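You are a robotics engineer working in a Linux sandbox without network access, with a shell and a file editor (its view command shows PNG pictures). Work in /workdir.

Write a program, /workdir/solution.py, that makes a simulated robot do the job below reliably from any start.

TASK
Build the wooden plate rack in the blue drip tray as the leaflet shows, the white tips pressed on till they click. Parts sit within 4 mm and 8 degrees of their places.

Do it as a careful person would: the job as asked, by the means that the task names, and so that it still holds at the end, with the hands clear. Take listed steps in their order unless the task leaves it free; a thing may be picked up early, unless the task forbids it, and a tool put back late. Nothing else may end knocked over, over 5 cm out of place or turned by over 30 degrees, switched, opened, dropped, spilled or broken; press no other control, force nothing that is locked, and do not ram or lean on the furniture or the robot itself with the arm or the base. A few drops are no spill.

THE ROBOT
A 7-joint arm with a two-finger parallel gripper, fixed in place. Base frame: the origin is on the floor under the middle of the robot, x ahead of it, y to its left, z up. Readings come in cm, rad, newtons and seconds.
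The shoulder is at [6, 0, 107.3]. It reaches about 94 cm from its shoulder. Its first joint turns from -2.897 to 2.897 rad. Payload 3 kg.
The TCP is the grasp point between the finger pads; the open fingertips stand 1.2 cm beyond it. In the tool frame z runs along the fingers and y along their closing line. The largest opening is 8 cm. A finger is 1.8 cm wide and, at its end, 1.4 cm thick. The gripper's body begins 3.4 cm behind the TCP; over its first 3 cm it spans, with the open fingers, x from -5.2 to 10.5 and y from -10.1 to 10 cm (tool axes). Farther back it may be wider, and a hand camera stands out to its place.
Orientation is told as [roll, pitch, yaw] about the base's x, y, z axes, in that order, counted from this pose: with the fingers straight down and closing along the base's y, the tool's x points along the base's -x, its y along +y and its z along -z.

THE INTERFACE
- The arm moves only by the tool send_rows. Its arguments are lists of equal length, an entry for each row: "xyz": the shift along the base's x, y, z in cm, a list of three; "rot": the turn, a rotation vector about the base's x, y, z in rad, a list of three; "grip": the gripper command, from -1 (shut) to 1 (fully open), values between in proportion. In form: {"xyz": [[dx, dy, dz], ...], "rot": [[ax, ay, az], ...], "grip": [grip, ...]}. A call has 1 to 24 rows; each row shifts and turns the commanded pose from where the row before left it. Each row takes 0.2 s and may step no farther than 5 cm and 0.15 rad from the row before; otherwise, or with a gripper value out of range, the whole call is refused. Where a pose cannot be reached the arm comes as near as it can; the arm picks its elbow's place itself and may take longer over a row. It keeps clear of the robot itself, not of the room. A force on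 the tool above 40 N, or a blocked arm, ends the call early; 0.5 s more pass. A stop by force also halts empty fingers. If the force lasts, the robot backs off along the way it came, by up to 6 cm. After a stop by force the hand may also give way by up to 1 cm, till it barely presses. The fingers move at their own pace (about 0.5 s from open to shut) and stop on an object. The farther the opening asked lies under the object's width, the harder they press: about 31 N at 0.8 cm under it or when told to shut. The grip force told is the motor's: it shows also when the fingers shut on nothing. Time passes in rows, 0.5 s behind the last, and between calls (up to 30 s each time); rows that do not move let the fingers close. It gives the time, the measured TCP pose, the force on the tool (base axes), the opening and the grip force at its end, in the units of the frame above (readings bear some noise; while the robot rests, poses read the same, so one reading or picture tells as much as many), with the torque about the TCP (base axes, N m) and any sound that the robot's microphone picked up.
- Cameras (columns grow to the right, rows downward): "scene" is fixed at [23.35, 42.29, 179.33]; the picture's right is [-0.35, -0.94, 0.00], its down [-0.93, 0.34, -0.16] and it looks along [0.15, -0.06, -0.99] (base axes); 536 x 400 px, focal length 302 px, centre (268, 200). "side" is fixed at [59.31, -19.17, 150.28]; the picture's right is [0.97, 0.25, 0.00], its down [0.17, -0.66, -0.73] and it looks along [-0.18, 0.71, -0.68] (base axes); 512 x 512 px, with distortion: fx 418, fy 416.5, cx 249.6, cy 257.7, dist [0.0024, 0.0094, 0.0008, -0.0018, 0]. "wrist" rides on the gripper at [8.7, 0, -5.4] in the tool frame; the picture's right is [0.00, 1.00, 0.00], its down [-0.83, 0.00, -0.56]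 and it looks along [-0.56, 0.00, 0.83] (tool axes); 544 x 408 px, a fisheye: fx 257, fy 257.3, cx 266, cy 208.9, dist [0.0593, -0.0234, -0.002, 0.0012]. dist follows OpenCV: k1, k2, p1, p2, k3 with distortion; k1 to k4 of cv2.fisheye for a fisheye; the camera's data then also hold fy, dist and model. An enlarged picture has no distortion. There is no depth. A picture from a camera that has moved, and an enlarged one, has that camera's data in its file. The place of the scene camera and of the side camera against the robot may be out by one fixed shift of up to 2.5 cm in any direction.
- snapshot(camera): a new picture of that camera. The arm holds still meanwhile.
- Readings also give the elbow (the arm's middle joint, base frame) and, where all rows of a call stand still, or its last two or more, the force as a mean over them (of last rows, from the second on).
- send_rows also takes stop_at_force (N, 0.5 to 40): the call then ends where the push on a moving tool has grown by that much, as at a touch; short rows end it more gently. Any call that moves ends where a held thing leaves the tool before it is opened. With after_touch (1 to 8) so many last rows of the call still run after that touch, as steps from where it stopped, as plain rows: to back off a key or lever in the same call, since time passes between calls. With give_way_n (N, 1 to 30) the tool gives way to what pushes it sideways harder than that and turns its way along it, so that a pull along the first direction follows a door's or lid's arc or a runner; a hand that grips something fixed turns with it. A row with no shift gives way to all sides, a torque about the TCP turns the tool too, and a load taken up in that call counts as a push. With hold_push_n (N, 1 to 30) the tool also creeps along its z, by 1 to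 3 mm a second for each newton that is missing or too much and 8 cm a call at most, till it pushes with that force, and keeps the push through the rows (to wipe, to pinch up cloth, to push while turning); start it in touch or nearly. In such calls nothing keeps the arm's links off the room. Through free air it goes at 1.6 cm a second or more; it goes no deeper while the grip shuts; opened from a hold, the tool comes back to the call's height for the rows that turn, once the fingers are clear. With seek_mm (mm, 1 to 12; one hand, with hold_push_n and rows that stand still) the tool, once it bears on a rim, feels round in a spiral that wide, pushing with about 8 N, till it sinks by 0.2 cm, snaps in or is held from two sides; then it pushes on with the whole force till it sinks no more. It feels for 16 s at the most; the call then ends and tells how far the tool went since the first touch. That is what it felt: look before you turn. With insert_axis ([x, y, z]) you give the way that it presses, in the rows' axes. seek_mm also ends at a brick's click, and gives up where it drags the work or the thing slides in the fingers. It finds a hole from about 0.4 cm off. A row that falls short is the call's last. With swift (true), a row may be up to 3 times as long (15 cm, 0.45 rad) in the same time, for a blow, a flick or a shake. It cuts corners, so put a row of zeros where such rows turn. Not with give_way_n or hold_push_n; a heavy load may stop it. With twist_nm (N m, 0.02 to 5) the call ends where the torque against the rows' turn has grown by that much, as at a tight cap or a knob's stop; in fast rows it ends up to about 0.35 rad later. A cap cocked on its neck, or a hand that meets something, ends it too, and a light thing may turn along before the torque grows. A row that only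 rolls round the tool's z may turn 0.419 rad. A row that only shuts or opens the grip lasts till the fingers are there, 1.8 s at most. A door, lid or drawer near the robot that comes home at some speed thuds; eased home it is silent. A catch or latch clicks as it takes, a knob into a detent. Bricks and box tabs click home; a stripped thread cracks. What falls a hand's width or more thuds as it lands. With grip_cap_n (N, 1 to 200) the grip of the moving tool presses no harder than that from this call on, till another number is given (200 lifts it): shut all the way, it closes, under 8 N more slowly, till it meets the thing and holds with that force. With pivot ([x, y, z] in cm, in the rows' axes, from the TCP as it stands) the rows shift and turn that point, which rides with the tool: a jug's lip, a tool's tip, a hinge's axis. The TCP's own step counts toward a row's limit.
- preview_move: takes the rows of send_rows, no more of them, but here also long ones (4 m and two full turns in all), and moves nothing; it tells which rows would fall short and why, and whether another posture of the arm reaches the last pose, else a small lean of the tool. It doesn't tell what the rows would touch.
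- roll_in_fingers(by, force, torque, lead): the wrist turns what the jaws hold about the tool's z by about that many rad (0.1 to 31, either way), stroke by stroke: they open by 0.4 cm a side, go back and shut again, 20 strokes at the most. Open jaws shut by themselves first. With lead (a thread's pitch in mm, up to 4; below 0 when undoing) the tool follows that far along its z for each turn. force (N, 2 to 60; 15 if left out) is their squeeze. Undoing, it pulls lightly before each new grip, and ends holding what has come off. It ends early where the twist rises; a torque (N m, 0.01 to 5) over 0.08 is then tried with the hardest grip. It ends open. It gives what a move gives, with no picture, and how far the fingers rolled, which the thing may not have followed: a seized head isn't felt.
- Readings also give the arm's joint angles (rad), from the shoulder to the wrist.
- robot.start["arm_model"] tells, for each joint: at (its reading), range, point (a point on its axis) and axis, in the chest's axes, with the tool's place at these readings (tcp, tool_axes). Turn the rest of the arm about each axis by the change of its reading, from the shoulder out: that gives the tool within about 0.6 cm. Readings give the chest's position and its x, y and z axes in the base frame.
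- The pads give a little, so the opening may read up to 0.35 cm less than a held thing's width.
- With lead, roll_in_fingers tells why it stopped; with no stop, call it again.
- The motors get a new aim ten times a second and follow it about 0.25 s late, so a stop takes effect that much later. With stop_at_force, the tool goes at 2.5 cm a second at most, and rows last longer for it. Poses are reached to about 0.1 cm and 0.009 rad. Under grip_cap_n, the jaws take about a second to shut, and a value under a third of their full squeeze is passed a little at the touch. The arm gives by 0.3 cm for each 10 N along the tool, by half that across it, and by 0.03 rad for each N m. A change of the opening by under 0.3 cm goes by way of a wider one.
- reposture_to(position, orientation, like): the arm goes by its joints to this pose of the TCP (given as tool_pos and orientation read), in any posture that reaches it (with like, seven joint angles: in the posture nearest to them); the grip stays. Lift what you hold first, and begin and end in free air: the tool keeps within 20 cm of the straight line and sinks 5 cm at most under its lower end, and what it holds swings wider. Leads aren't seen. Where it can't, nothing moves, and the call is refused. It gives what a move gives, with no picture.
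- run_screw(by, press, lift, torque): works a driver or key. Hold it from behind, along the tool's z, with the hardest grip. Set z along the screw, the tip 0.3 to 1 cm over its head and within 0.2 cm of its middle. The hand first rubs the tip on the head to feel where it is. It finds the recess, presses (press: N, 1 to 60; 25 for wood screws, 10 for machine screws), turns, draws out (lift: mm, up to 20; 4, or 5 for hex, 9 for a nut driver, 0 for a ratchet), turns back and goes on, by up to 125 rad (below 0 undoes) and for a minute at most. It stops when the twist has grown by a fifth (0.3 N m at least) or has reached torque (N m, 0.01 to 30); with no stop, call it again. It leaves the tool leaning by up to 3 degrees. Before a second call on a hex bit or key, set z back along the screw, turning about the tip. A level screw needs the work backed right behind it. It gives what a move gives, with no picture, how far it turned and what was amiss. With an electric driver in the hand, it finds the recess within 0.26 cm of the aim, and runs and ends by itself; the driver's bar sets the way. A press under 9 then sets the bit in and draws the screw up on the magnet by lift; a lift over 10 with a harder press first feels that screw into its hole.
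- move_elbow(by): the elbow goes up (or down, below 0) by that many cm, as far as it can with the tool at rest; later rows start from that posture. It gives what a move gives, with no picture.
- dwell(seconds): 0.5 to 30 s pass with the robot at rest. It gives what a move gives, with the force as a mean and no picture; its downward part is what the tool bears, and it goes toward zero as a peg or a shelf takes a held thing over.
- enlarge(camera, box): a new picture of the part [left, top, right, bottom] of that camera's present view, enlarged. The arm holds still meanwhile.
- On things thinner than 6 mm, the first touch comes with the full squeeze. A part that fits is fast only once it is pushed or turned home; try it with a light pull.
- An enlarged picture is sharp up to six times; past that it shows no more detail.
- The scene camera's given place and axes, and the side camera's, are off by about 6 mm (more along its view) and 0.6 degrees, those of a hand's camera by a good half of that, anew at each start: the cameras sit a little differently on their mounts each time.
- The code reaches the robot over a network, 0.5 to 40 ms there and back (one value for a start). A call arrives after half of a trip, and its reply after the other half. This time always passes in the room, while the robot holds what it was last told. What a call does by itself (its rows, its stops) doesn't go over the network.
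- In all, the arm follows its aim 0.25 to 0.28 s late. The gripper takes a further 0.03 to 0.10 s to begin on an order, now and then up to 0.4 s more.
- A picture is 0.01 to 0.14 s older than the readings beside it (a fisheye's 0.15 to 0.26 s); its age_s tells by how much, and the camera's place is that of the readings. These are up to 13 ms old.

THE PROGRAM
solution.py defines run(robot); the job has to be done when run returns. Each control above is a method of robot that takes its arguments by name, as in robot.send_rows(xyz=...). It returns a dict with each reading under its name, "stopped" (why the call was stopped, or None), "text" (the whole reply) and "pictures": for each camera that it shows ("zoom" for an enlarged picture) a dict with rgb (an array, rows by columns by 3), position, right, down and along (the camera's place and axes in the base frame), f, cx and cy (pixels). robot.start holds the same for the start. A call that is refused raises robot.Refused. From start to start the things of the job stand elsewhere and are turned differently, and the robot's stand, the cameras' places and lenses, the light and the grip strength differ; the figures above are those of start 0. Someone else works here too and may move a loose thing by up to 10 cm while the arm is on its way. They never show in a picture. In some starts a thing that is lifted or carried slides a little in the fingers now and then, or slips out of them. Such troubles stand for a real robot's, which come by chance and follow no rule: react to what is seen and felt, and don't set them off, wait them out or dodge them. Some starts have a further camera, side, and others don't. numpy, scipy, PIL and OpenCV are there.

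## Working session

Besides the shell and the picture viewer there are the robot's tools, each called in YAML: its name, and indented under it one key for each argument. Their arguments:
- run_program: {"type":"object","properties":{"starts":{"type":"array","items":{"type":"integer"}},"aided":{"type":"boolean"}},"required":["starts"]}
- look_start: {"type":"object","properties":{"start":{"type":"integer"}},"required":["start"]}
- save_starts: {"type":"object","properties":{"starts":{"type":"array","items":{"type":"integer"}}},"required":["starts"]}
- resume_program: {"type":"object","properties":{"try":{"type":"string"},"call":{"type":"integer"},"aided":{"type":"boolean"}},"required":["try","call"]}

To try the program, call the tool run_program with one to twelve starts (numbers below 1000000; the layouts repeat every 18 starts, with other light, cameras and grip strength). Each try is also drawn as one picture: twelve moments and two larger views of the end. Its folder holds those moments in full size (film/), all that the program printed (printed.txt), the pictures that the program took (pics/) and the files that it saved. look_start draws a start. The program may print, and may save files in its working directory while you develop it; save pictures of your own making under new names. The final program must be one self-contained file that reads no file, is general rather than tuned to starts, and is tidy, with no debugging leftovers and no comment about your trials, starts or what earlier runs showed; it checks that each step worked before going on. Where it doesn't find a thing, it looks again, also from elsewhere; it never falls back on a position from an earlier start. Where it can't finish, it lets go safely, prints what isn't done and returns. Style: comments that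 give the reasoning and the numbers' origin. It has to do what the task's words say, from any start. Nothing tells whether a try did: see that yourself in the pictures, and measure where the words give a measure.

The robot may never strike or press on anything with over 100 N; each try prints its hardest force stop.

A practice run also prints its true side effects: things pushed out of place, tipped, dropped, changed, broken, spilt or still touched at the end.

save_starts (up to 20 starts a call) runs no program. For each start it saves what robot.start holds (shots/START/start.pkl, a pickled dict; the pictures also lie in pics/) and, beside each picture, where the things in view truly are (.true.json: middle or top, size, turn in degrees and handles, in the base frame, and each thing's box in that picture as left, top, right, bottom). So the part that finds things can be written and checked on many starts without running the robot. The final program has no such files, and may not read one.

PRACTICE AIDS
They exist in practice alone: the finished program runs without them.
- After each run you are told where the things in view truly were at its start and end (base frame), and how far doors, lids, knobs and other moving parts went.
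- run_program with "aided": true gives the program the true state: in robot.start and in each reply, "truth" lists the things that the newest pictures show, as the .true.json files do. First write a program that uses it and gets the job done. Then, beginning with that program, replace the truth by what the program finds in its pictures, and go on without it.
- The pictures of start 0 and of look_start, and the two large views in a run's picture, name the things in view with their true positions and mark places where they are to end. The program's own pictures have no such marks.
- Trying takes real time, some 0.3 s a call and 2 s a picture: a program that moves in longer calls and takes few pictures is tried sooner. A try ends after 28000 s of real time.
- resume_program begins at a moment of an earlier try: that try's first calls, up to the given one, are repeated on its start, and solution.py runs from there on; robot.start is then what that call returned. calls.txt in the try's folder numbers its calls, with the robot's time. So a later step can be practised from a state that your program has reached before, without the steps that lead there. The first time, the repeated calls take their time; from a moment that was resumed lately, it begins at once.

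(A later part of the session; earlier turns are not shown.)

View /workdir/m.png

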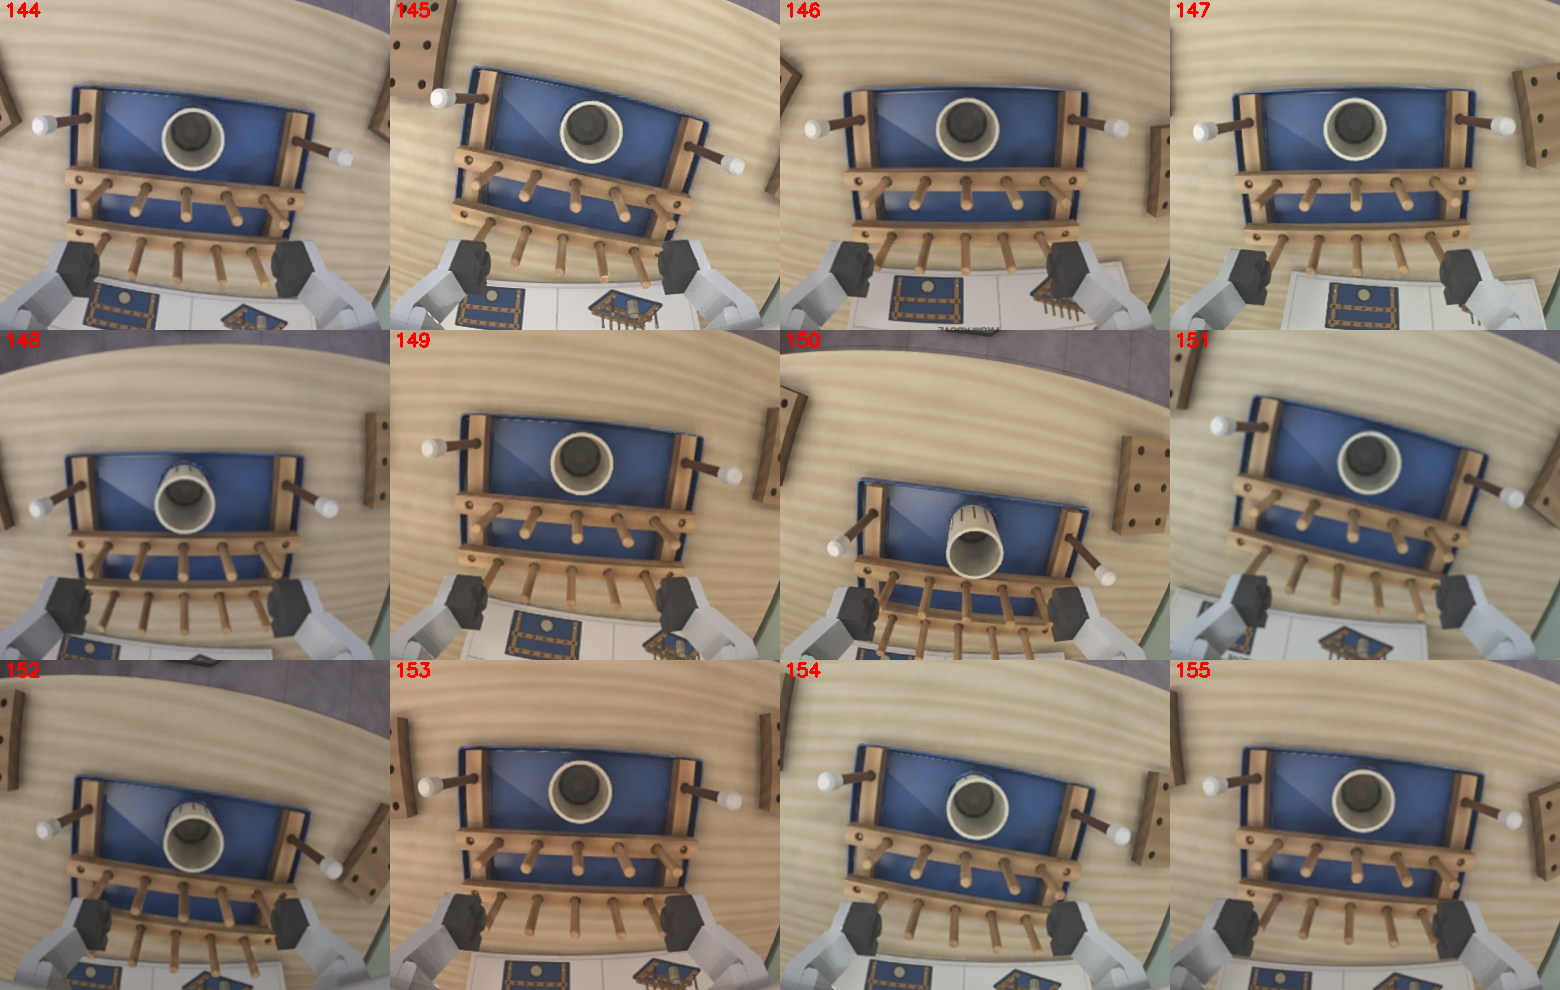

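```bash
cd /workdir && cmp solution.py runs/037_start155/solution.py && cmp solution.py runs/036_start132/solution.py && echo same; grep -n -i "open(\|pickle\|truth\|imwrite\|np.load\|np.save\|note(\|debug\|trial\|layout" solution.py; grep -n "print(" solution.py; grep -n -i "start [0-9]\|earlier run\|tries\b" solution.py; sed -n '/^# The arm/,$p' solution.py | sed -n '146,660p'
```

```text
same
1836:        print(f"The lost {part.kind} is not to be seen.")
2446:                print(f"Trouble: {trouble}.")
2500:    print("Not done: " + ", ".join(missing) + "." if missing else "The rack is built.")
24:    """A step did not work; the caller looks again and retries, or gives up."""
28:    """A step has failed in all its tries."""
766:    """Tries a grid of steps in the three freest directions, so that the fit starts on the right edges."""
2058:TRIES = 6
2438:        """Does a step; after trouble it goes clear and tries again."""
2440:        for tried in range(TRIES):

# ---------------------------------------------------------------------------------------------
# Pictures

def colours(rgb):
    """Brightness, redness and yellowness as log ratios: light and colour cast only shift them."""
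    r, g, b = np.moveaxis(np.log(np.asarray(rgb, np.float32) + 8), -1, 0)
    return np.stack([(r + g + b) / 3, r - g, g - b], -1)


def camera_pose(picture):
    axes = np.stack([picture["right"], picture["down"], picture["along"]], 1)
    return Pose(picture["position"], Rotation.from_matrix(axes).as_matrix())


class Mount:
    """The hand camera in the tool frame: as the robot tells it, and as calibrated."""

    SPREAD = (0.4, 0.4, 0.5, 0.008, 0.008, 0.008)  # how far off it may sit, by the data sheet

    def __init__(self, tool, picture):
        self.told = self.true = tool.inv() * camera_pose(picture)
        self.doubt = 0.45  # how far off the hand may show in a picture

    def error(self):
        off = self.told.inv() * self.true
        return np.concatenate([off.p, rotvec(off.R)])


class View:
    """A picture with its camera. That of the hand camera follows the mount's calibration."""

    def __init__(self, picture, mount=None, tcp=None, opening=0.0):
        self.picture, self.mount, self.opening = picture, mount, opening
        self.colours = cv2.GaussianBlur(colours(picture["rgb"]), (0, 0), 0.8)
        self.fixed, self.is_enlarged = camera_pose(picture), picture.get("model") != "fisheye"
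        if mount:
            # The camera's axes are told ten times more finely than the tool's orientation.
            self.tool = Pose(tcp, self.fixed.R @ mount.told.R.T)

    @property
    def camera(self):
        return self.tool * self.mount.true if self.mount else self.fixed

    def project(self, points, camera=None):
        return to_pixels(self.picture, (camera or self.camera).local(points))

    def shows(self, points):
        """Which points lie in the picture and not behind the hand."""
        height, width = self.colours.shape[:2]
        local = self.camera.local(points)
        u, v = to_pixels(self.picture, local).T
        seen = (u > 3) & (u < width - 4) & (v > 3) & (v < height - 4)
        seen &= local[:, 2] > 0.5 * np.linalg.norm(local, axis=1)  # the fisheye ends at 60 degrees
        if self.mount:
            fingers, body = hand_solids(self.opening)
            points, eye = self.tool.local(points), self.mount.true.p
            # Only sight lines that lean toward the fingers by over 40 degrees can meet the hand.
            low = np.flatnonzero(seen & (eye[0] - points[:, 0] > 0.84 * (points[:, 2] - eye[2])))
            for solid in fingers + body[:1]:
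                seen[low] &= ~blocked(eye, points[low], solid, self.mount.doubt)
        return seen

    def sample(self, pixels):
        pixels = pixels.astype(np.float32)
        return cv2.remap(self.colours, pixels[..., 0], pixels[..., 1], cv2.INTER_CUBIC,
                         borderMode=cv2.BORDER_REPLICATE)


def to_pixels(picture, local):
    x, y, z = np.moveaxis(local, -1, 0)
    if picture.get("model") == "fisheye":
        r = np.hypot(x, y) + 1e-9
        a = np.arctan2(r, z)
        scale = a * (1 + sum(k * a ** (2 * i + 2) for i, k in enumerate(picture["dist"]))) / r
    else:
        scale = 1 / np.maximum(z, 1e-3)
    return np.stack([picture["cx"] - 0.5 + picture["f"] * x * scale,
                     picture["cy"] - 0.5 + picture.get("fy", picture["f"]) * y * scale], -1)


class Chart:
    """A level grid on which pictures are laid out as if seen from straight above."""

    def __init__(self, frame, half_x, half_y, cell):
        self.frame, self.cell = frame, cell
        self.xs, self.ys = np.arange(-half_x, half_x, cell), np.arange(-half_y, half_y, cell)

    def points(self, height):
        x, y = np.meshgrid(self.xs, self.ys)
        return self.frame(np.stack([x, y, 0 * x + height], -1))

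    def cells(self, points):
        return (self.frame.local(points)[..., :2] - (self.xs[0], self.ys[0])) / self.cell

    def shade(self, things, eye, height):
        """Where the things show when the view from eye is laid out at this height."""
        mask = np.zeros((len(self.ys), len(self.xs)), np.uint8)
        for corners in [c for thing in things for c in thing.corners().reshape(-1, 8, 3)]:
            stretch = (eye[2] - self.frame.p[2] - height) / np.maximum(eye[2] - corners[:, 2:], 1.0)
            outline = np.rint(self.cells(eye + (corners - eye) * stretch)).astype(np.int32)
            cv2.fillConvexPoly(mask, cv2.convexHull(outline), 1)
        return cv2.dilate(mask, np.ones((3, 3), np.uint8)) > 0

    def lay(self, views, height, known=()):
        """The colours at this height over the frame, and where a view shows them past known things."""
        points = self.points(height)
        total, weights = 0.0, 1e-12
        for view in views:
            rays = view.camera.p - points
            # Near and steep views count far more: they are sharper, and less is hidden in them.
            weight = (rays[..., 2] / (rays ** 2).sum(-1)) ** 4 * 1e6
            weight = weight * view.shows(points.reshape(-1, 3)).reshape(weight.shape)
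            weight = weight * ~self.shade(known, view.camera.p, height)
            total = total + view.sample(view.project(points)) * weight[..., None]
            weights = weights + weight
        return (total / weights[..., None]).astype(np.float32), weights > 1e-9

    def pose_at(self, column, row, yaw=0.0):
        return self.frame * flat(self.xs[0] + column * self.cell, self.ys[0] + row * self.cell, 0, yaw)


def rough_tray(view, frame, half):
    """The blue patch that is most like the tray, at the frame's height: (likeness, pose) or None."""
    chart = Chart(frame, half, half, 0.4)
    image, seen = chart.lay([view], 1.0)
    outlines, best = [], None
    for limit in (-0.45, -0.33, -0.22, -0.12):  # glare and colour cast make the blue paler
        patches = ((image[..., 1] + image[..., 2] < limit) & seen).astype(np.uint8)
        patches = cv2.morphologyEx(patches, cv2.MORPH_OPEN, np.ones((2, 2), np.uint8))
        outlines += cv2.findContours(patches, cv2.RETR_EXTERNAL, cv2.CHAIN_APPROX_SIMPLE)[0]
    for outline in outlines:
        (column, row), sides, angle = cv2.minAreaRect(outline)
        long, short = max(sides) * chart.cell, min(sides) * chart.cell
        if short < 9:
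            continue
        scale = np.sqrt(30.6 * 20.6 / (long * short))
        filled = cv2.contourArea(outline) / (sides[0] * sides[1])
        likeness = filled - abs(np.log(long / short / (30.6 / 20.6))) - abs(np.log(scale))
        if best is None or likeness > best[0]:
            best = likeness, chart.pose_at(column - 0.5, row - 0.5, np.radians(angle + 90 * (sides[0] < sides[1])))
    return best


# ---------------------------------------------------------------------------------------------
# Fitting edge models to pictures

def visible_edges(thing, view, others):
    """The thing's edge points (in its frame) that nothing hides in this view, and their directions."""
    eye = view.camera.p
    points, along = thing.edges(thing.pose.local(eye))
    world = thing.pose(points)
    seen = view.shows(world)
    for other in others:
        if other is not thing and seen.any() and other.may_hide(eye, world[seen]):
            margin = -0.08 if other is thing.home or other.kind == "tray" else 0.06
            for solid in other.solids:
                seen &= ~blocked(other.pose.local(eye), other.pose.local(world), solid, margin)
    if len(thing.solids) > 1 and thing.kind != "tray":
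        for solid in thing.solids:
            seen &= ~blocked(thing.pose.local(eye), points, solid, -0.15)
    return points[seen], along[seen]


class Profiles:
    """How strong an edge the picture has at each distance across each point of a model's edges."""

    STEP = 0.5  # px

    def __init__(self, thing, view, others, reach):
        self.thing, self.view = thing, view
        self.points, along = visible_edges(thing, view, others)
        if len(self.points) < 6:
            self.points = self.points[:0]
            return
        self.start = view.project(thing.pose(self.points))
        along = unit(view.project(thing.pose(self.points + 0.01 * along)) - self.start)
        self.across = along[:, ::-1] * (-1, 1)
        self.scale = np.linalg.norm(self.slopes(), axis=1)  # px to a cm
        # An enlarged picture is the blurrier the more it is enlarged.
        self.blur = float(np.clip(view.picture["f"] / 900, 1, 2))
        n = int(min(reach * self.scale.max(), 90) / self.STEP + 8 * self.blur)
        self.offsets = np.arange(-n, n + 1) * self.STEP
        lines = self.start[:, None] + self.offsets[:, None] * self.across[:, None]
        values = np.mean([view.sample(lines + k * self.blur * along[:, None]) for k in (-1.5, 0, 1.5)], 0)
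        change = gaussian_filter1d(values, self.blur, axis=1, order=1) * self.blur / self.STEP
        # The tray's own shading is as strong as its outline, so only its colour counts.
        strength = (np.abs(change[..., 1] + change[..., 2]) * 0.5 if thing.kind == "tray"
                    else np.linalg.norm(change * (1, 2, 1.5), axis=2))
        self.raw = strength
        # A change of 1.5 % a pixel is about what grain and the wood's figure give.
        self.strength = strength ** 2 / (strength ** 2 + 0.02 ** 2)
        self.peaks = (strength >= np.roll(strength, 1, 1)) & (strength > np.roll(strength, -1, 1))
        self.peaks[:, [0, -1]] = False

    def slopes(self):
        """How each point moves across its edge in the picture as it moves in the world."""
        world, camera = self.thing.pose(self.points), self.view.camera
        here = self.view.project(world, camera)
        return np.stack([((self.view.project(world + 0.01 * axis, camera) - here) * self.across).sum(1) / 0.01
                         for axis in np.eye(3)], 1)

    def jacobian(self, frame, slopes):
        arms = self.thing.pose(self.points) - frame.p
        return np.hstack([slopes @ frame.R, np.cross(arms, slopes) @ frame.R])

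    def misses(self, width):
        """For each point: the way in px to its likeliest edge within about width cm, and its weight."""
        now = ((self.view.project(self.thing.pose(self.points)) - self.start) * self.across).sum(1)
        window = np.maximum(width * self.scale, 1.2 * self.blur)
        merit = self.peaks * self.strength * np.exp(-0.5 * ((self.offsets - now[:, None]) / window[:, None]) ** 2)
        best = np.clip(merit.argmax(1), 1, len(self.offsets) - 2)
        rows = np.arange(len(best))
        a, b, c = (self.raw[rows, best + k] for k in (-1, 0, 1))
        found = self.offsets[best] + self.STEP * np.clip(0.5 * (a - c) / np.minimum(a - 2 * b + c, -1e-9), -1, 1)
        miss = found - now
        return miss, merit[rows, best] / (1 + (2 * miss / window) ** 2)


class Freedom:
    """Things that may shift and turn together, by about `spread` along and about a frame's axes."""

    def __init__(self, things, frame, spread):
        self.things, self.frame, self.spread = things, frame, np.array(spread, float)
        self.moved = {t for thing in things for t in thing.family()}
        self.gone = np.zeros(6)

    def step(self, by):
        moved = self.frame.nudged(by)
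        for thing in self.moved:
            thing.pose = moved * (self.frame.inv() * thing.pose)
        self.frame, self.gone = moved, self.gone + by


def search(freedom, views, others):
    """Tries a grid of steps in the three freest directions, so that the fit starts on the right edges."""
    size = max(np.linalg.norm(t.corners() - freedom.frame.p, axis=1).max() for t in freedom.things)
    travel = 2 * freedom.spread * (1, 1, 1, size, size, size)
    axes = np.argsort(-travel)[:3]
    counts = np.clip(np.ceil(travel[axes] / 0.08), 0, 9).astype(int)
    steps = np.zeros((np.prod(2 * counts + 1), 6))
    steps[:, axes] = np.array(list(itertools.product(*[np.arange(-n, n + 1) / max(n, 1) for n in counts])))
    likely = -0.01 * (steps ** 2).sum(1)
    steps *= 2 * freedom.spread
    pitch = (travel[axes] / np.maximum(counts, 1)).max()
    total, count = 0.0, 0
    for thing, view in itertools.product(freedom.things, views):
        edges = Profiles(thing, view, others, 1.5 * travel.max())
        if len(edges.points):
            soft = max(0.4 * pitch * np.median(edges.scale), 0.7) / edges.STEP
            ridge = gaussian_filter1d(edges.strength * edges.peaks, soft, axis=1) * 2.5 * soft
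            ridge = np.minimum(ridge, 1)
            moves = edges.jacobian(freedom.frame, edges.slopes()).astype(np.float32) @ steps.T.astype(np.float32)
            index = np.clip(np.rint(moves / edges.STEP).astype(np.int32) + ridge.shape[1] // 2, 0, ridge.shape[1] - 1)
            total, count = total + np.take_along_axis(ridge, index, 1).sum(0), count + len(ridge)
    if count:
        freedom.step(steps[np.argmax(total / count + likely)])


def fit(freedoms, views, others, mount=None, widths=(0.15, 0.08, 0.04, 0.03)):
    """Least squares on the edges, in ever narrower windows; with a mount, that is fitted too.

    Returns for each thing the share of its visible edge points that lie on an edge, and their number.
    """
    things = list(dict.fromkeys(t for f in freedoms for t in f.things))
    spread = np.concatenate([f.spread for f in freedoms] + [Mount.SPREAD] * bool(mount))
    free = spread > 0
    edges = [Profiles(t, v, others, 3 * widths[0]) for t in things for v in views]
    edges = [e for e in edges if len(e.points)]
    for width in np.repeat(widths, 2) if edges else ():
        rows, misses = [], []
        for e in edges:
            slopes = e.slopes()
            miss, weight = e.misses(width)
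            # Neighbouring points err alike, so each counts as good to only 1 px and 0.3 mm.
            weight = np.sqrt(weight) / np.hypot(e.blur, 0.03 * e.scale)
            blocks = [e.jacobian(f.frame, slopes) * (e.thing in f.moved) for f in freedoms]
            if mount:
                blocks.append(-e.jacobian(e.view.camera, slopes))
            rows.append(np.hstack(blocks)[:, free] * weight[:, None])
            misses.append(miss * weight)
        gone = np.concatenate([f.gone for f in freedoms] + ([mount.error()] if mount else []))
        step = np.zeros(len(spread))
        step[free] = np.linalg.lstsq(np.vstack(rows + [np.diag(1 / spread[free])]),
                                     np.concatenate(misses + [-gone[free] / spread[free]]), rcond=None)[0]
        for k, freedom in enumerate(freedoms):
            freedom.step(step[6 * k:6 * k + 6])
        if mount:
            mount.true = mount.true.nudged(step[-6:])
    weights = {t: np.concatenate([e.misses(0.08)[1] for e in edges if e.thing is t] + [[]]) for t in things}
    return {t: (w.mean() if len(w) else 0.0, len(w)) for t, w in weights.items()}


def scan_along(thing, views, others):
    """Slides a bar along itself, and turns a foot end for end, to where it matches best.

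    Its long edges match at any such pose, and its holes at each pitch, so a fit can't do this.
    """
    start = thing.pose
    axis = start.R[:, thing.solids[0][1].argmax()]

    def score(pose):
        thing.pose = pose
        edges = [Profiles(thing, view, others, 0.4) for view in views]
        # Only what a shift moves across counts: holes, pins and ends.
        return sum((e.misses(0.2)[1] - 0.4) @ (np.abs(unit(e.slopes()) @ axis) > 0.3) for e in edges if len(e.points))

    poses = [start.shifted(shift * axis) * flat(0, 0, 0, turn) for shift in np.arange(-10.5, 10.6, 0.125)
             for turn in ((0, np.pi) if thing.kind == "foot" else (0,))]
    thing.pose = start
    other = np.array([thing.gone_from(pose) > 0.3 for pose in poses])
    # A hole has some 25 edge points; another pose has to explain a good part of one more.
    scores = np.array([score(pose) for pose in poses]) - 8 * other
    thing.pose = start
    if other[scores.argmax()]:
        thing.move_to(poses[scores.argmax()])


def on_bench(thing, shift, turn, helpers=()):
    """The freedom of a thing that stands on something level."""
    turn *= thing.kind not in ROUND or thing.quarters > 0
    frame = flat(*thing.pose(thing.middle * UP), thing.pose.yaw)
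    return Freedom([thing, *helpers], frame, (shift, shift, 0, 0, 0, turn))


def locate(freedom, views, others):
    """Search, then fit. Returns the share of edge points that match, and their number."""
    search(freedom, views, others)
    scores = np.array(list(fit([freedom], views, others).values()))
    count = scores[:, 1].sum()
    return scores[:, 0] @ scores[:, 1] / max(count, 1), count


# ---------------------------------------------------------------------------------------------
# Finding things

def ramp(values, low, high):
    return np.clip((values - low) / (high - low), 0, 1)


# How well a colour, taken against the bench's, suits a part. Beech is about 0.09 redder than
# the bench, and white is 0.25 less red and yellow together.
def wooden(c):
    return ramp(c[..., 1], 0.015, 0.065) * ramp(c[..., 2], 0.36, 0.28)  # but no yellow cloth


def whitish(c):
    tint = c[..., 1] + c[..., 2]
    return ramp(tint, -0.04, -0.15) * ramp(tint, -0.6, -0.42) * ramp(c[..., 0], -0.35, -0.15)


def blue(c):
    return ramp(c[..., 1] + c[..., 2], -0.3, -0.5)


def bright(c):
    return np.clip(c[..., 0], -0.7, 0.15) / 0.7 * (np.abs(c[..., 1] + c[..., 2]) < 0.15)


def creamy(c):
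    """The cup's wall, lit from above, is 0.09 less red and yellow together than the bench."""
    tint = c[..., 1] + c[..., 2]
    return ramp(tint, -0.03, -0.07) * ramp(tint, -0.22, -0.16) * ramp(c[..., 0], -0.45, -0.25)


def pale_wood(c):
    """A dowel is far redder and yellower than the bench, and a little brighter and yellower than a stand."""
    return np.clip(2 * np.maximum(c[..., 0], -0.35) + 8 * (c[..., 1] + c[..., 2]), 0, 1.8) * (c[..., 2] < 0.3)


def bare(c):
    return (np.abs(c[..., 1]) < 0.045) & (np.abs(c[..., 2]) < 0.1) & (c[..., 1] + c[..., 2] > -0.13)


def slab_pattern(half_x, half_y):
    """A rectangle that has the colour, between four strips that lack it."""
    def regions(x, y):
        x, y = np.abs(x) - half_x, np.abs(y) - half_y
        return [((x < -0.1) & (y < -0.1), 1.0),
                ((np.abs(x - 0.9) < 0.5) & (y < 0), -0.5), ((np.abs(y - 0.9) < 0.5) & (x < 0), -0.5)]
    return regions


def round_pattern(*bands):
    return lambda x, y: [((np.hypot(x, y) >= low) & (np.hypot(x, y) < high), w) for low, high, w in bands]


def leaflet_pattern(x, y):
    """The white margin along the leaflet's lower edge, with none before it or beside it."""
    along = np.abs(x) < 21.3
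    return [(along & (y > 0.2) & (y < 1.4), 1.0), (along & (y < -0.3) & (y > -1.5), -0.7),
            (~along & (np.abs(x) < 24) & (y > 0) & (y < 1.4), -0.3)]


# Kind: the height of what is looked for, its colour, its pattern, its reach, and the turns to try.
HALF_TURN = np.radians(np.arange(0, 180, 2.0))
PATTERNS = {
    "tray": (1.0, blue, slab_pattern(15.3, 10.3), 20.0, HALF_TURN),
    "stand": (STAND_H, wooden, slab_pattern(4.2, 6.8), 9.5, HALF_TURN[::2]),
    "rail": (RAIL_H, wooden, slab_pattern(14.3, 1.1), 16.0, HALF_TURN),
    "foot": (FOOT_H, wooden, slab_pattern(1.0, 9.85), 11.5, HALF_TURN),
    "dowel": (0.5, pale_wood, slab_pattern(0.49, DOWEL_H / 2), 6.0, HALF_TURN[::2]),  # these two as they lie
    "peg": (0.5, wooden, slab_pattern(0.49, PEG_H / 2), 7.6, HALF_TURN[::2]),
    "tip": (1.1, whitish, round_pattern((0, 0.7, 1.0), (1.4, 2.2, -1.3)), 2.4, [0.0]),
    "cup": (CUP_H, bright, round_pattern((0, 2.2, -1.0), (2.45, 2.85, 1.0)), 3.0, [0.0]),
    "lying cup": (3.5, creamy, slab_pattern(2.8, CUP_H / 2), 7.4, HALF_TURN[::2]),
    "leaflet": (0.0, whitish, leaflet_pattern, 24.5, np.radians(np.arange(-30, 31, 1.5))),
}


def candidates(kind, chart, views, bench, known, count):
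    """The poses on the chart that best match the kind's pattern, each with its likeness (up to 1)."""
    height, colour, regions, reach, turns = PATTERNS[kind]
    image, seen = chart.lay(views, height, [t for t in known if t.kind not in ("tray", "ring")])
    values = (colour(image - bench.colour) * seen).astype(np.float32)
    n = int(reach / chart.cell)
    x, y = np.meshgrid(*[np.arange(-n, n + 1) * chart.cell] * 2)
    scores = []
    for turn in turns:
        c, s = np.cos(turn), np.sin(turn)
        kernel = sum(mask * weight / mask.sum() for mask, weight in regions(c * x + s * y, c * y - s * x))
        scores.append(cv2.filter2D(values, -1, kernel.astype(np.float32), borderType=cv2.BORDER_CONSTANT))
    best, which = np.max(scores, 0), np.argmax(scores, 0)
    if bench.plain is not None and kind == "tip":  # cloths and the leaflet have white patches too
        best *= ramp(bench.read(bench.plain, chart.points(0)), 0.1, 0.7)
    found = []
    for _ in range(count):
        row, column = np.unravel_index(best.argmax(), best.shape)
        found.append((min(best[row, column], 1.0), chart.pose_at(column, row, turns[which[row, column]])))
        cv2.circle(best, (int(column), int(row)), int(1.8 / chart.cell), -1.0, -1)
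    return found


def find(kind, bench, views, others):
    """The best thing of this kind on the bench that is none of the others, and its merit."""
    best = None, 0.0
    for likeness, pose in candidates(kind, bench.chart, views, bench, others, 6):
        if likeness <= best[1]:
            break
        # Only its hole and its pins tell which way round a foot lies.
        for turn in (0.0, np.pi) if kind == "foot" else (0.0,):
            lean = Pose(R=rot((-LEAFLET_LEAN * (kind == "leaflet"), 0, 0)))
            thing = Thing(kind, pose * flat(0, 0, 0, turn) * lean)
            share, count = locate(on_bench(thing, 0.25, 0.012), views, others)
            if count >= 10 and likeness * share > best[1]:
                best = thing, likeness * share
    return best


class Bench:
    """The bench's colour, and a map of where its top is free of anything but the job's parts."""

    def __init__(self, tray, views):
        self.top = tray.pose.p[2]
        self.chart = Chart(tray.pose * flat(0, -2, 0), 58, 33, 0.25)
        image, seen = Chart(self.chart.frame, 28, 16, 0.5).lay(views, 0.0, [tray])
        self.colour = np.median(image[seen], 0)
        self.room = self.plain = None

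    def map(self, views, things):
        """Notes for each cell how far it is to the bench's edge, the leaflet or a cloth."""
        parts = [t for t in things if t.kind != "leaflet"]
        image, seen = self.chart.lay(views, 0.0, parts)
        hidden = np.any([self.chart.shade(parts, view.camera.p, 0.0) for view in views], 0)
        free = np.where(seen, bare(image - self.colour), hidden).astype(np.uint8)
        self.plain = cv2.blur(free.astype(np.float32), (21, 21))
        # Specks as small as a tip are no clutter, and neither is the hem round a known part.
        free = cv2.morphologyEx(free, cv2.MORPH_OPEN, cv2.getStructuringElement(cv2.MORPH_ELLIPSE, (7, 7)))
        free = cv2.morphologyEx(free, cv2.MORPH_CLOSE, cv2.getStructuringElement(cv2.MORPH_ELLIPSE, (15, 15)))
        labels = cv2.connectedComponents(free)[1]
        free = labels == labels[len(labels) // 2, labels.shape[1] // 2]
        self.room = self.gaps(~np.pad(free, 1))[1:-1, 1:-1]

    def covered(self, things):
        """The cells under these things."""
        return self.chart.shade(things, self.chart.frame.p + 1e4 * UP, 0.0)

    def gaps(self, cells):
        """How far each cell is from the nearest of these."""
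        return cv2.distanceTransform((~cells).astype(np.uint8), cv2.DIST_L2, 3) * self.chart.cell

    def read(self, grid, points):
        column, row = np.moveaxis(np.rint(self.chart.cells(points)).astype(int), -1, 0)
        return grid[np.clip(row, 0, len(grid) - 1), np.clip(column, 0, grid.shape[1] - 1)]


def brightness_along(thing, views, others, heights):
    """The median brightness on a rod's axis at these heights, wherever it shows."""
    found = []
    for view in views:
        points = thing.pose(np.outer(heights, UP))
        seen = view.shows(points)
        for other in others:
            if other is not thing and other.kind in ("dowel", "peg", "cup"):
                seen &= ~blocked(other.pose.local(view.camera.p), other.pose.local(points), other.solids[0], 0.1)
        found += list(view.sample(view.project(points)[None])[0, seen])
    return np.median(found, 0) if found else np.full(3, np.nan)


def slot_contrast(cup, views):
    """How much darker than its wall the darkest line is, on the upper side of a lying cup near its bottom.

    The drain slots run from 1.3 to 5.9 over the bottom, so they don't reach the same band at the other end.
    """
    turn, z = np.meshgrid(np.arctan2(*cup.pose.R[2, 1::-1]) + np.linspace(-0.6, 0.6, 25), np.linspace(1.6, 2.6, 5))
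    points = cup.pose(np.stack([2.8 * np.cos(turn), 2.8 * np.sin(turn), z], -1))
    bands = [view.sample(view.project(points))[..., 0].mean(0) for view in views if view.shows(points[2]).all()]
    return np.median([np.median(band) - band.min() for band in bands] or [0.0])


# ---------------------------------------------------------------------------------------------
# Choosing grips

WIDTHS = {"foot": 2.0, "rail": 2.2, "dowel": 1.0, "peg": 1.0, "tip": 1.6, "cup": 5.6,
          "ring": 0.4}  # the fingers go inside the ring, which takes them up to 2.2 apart
```

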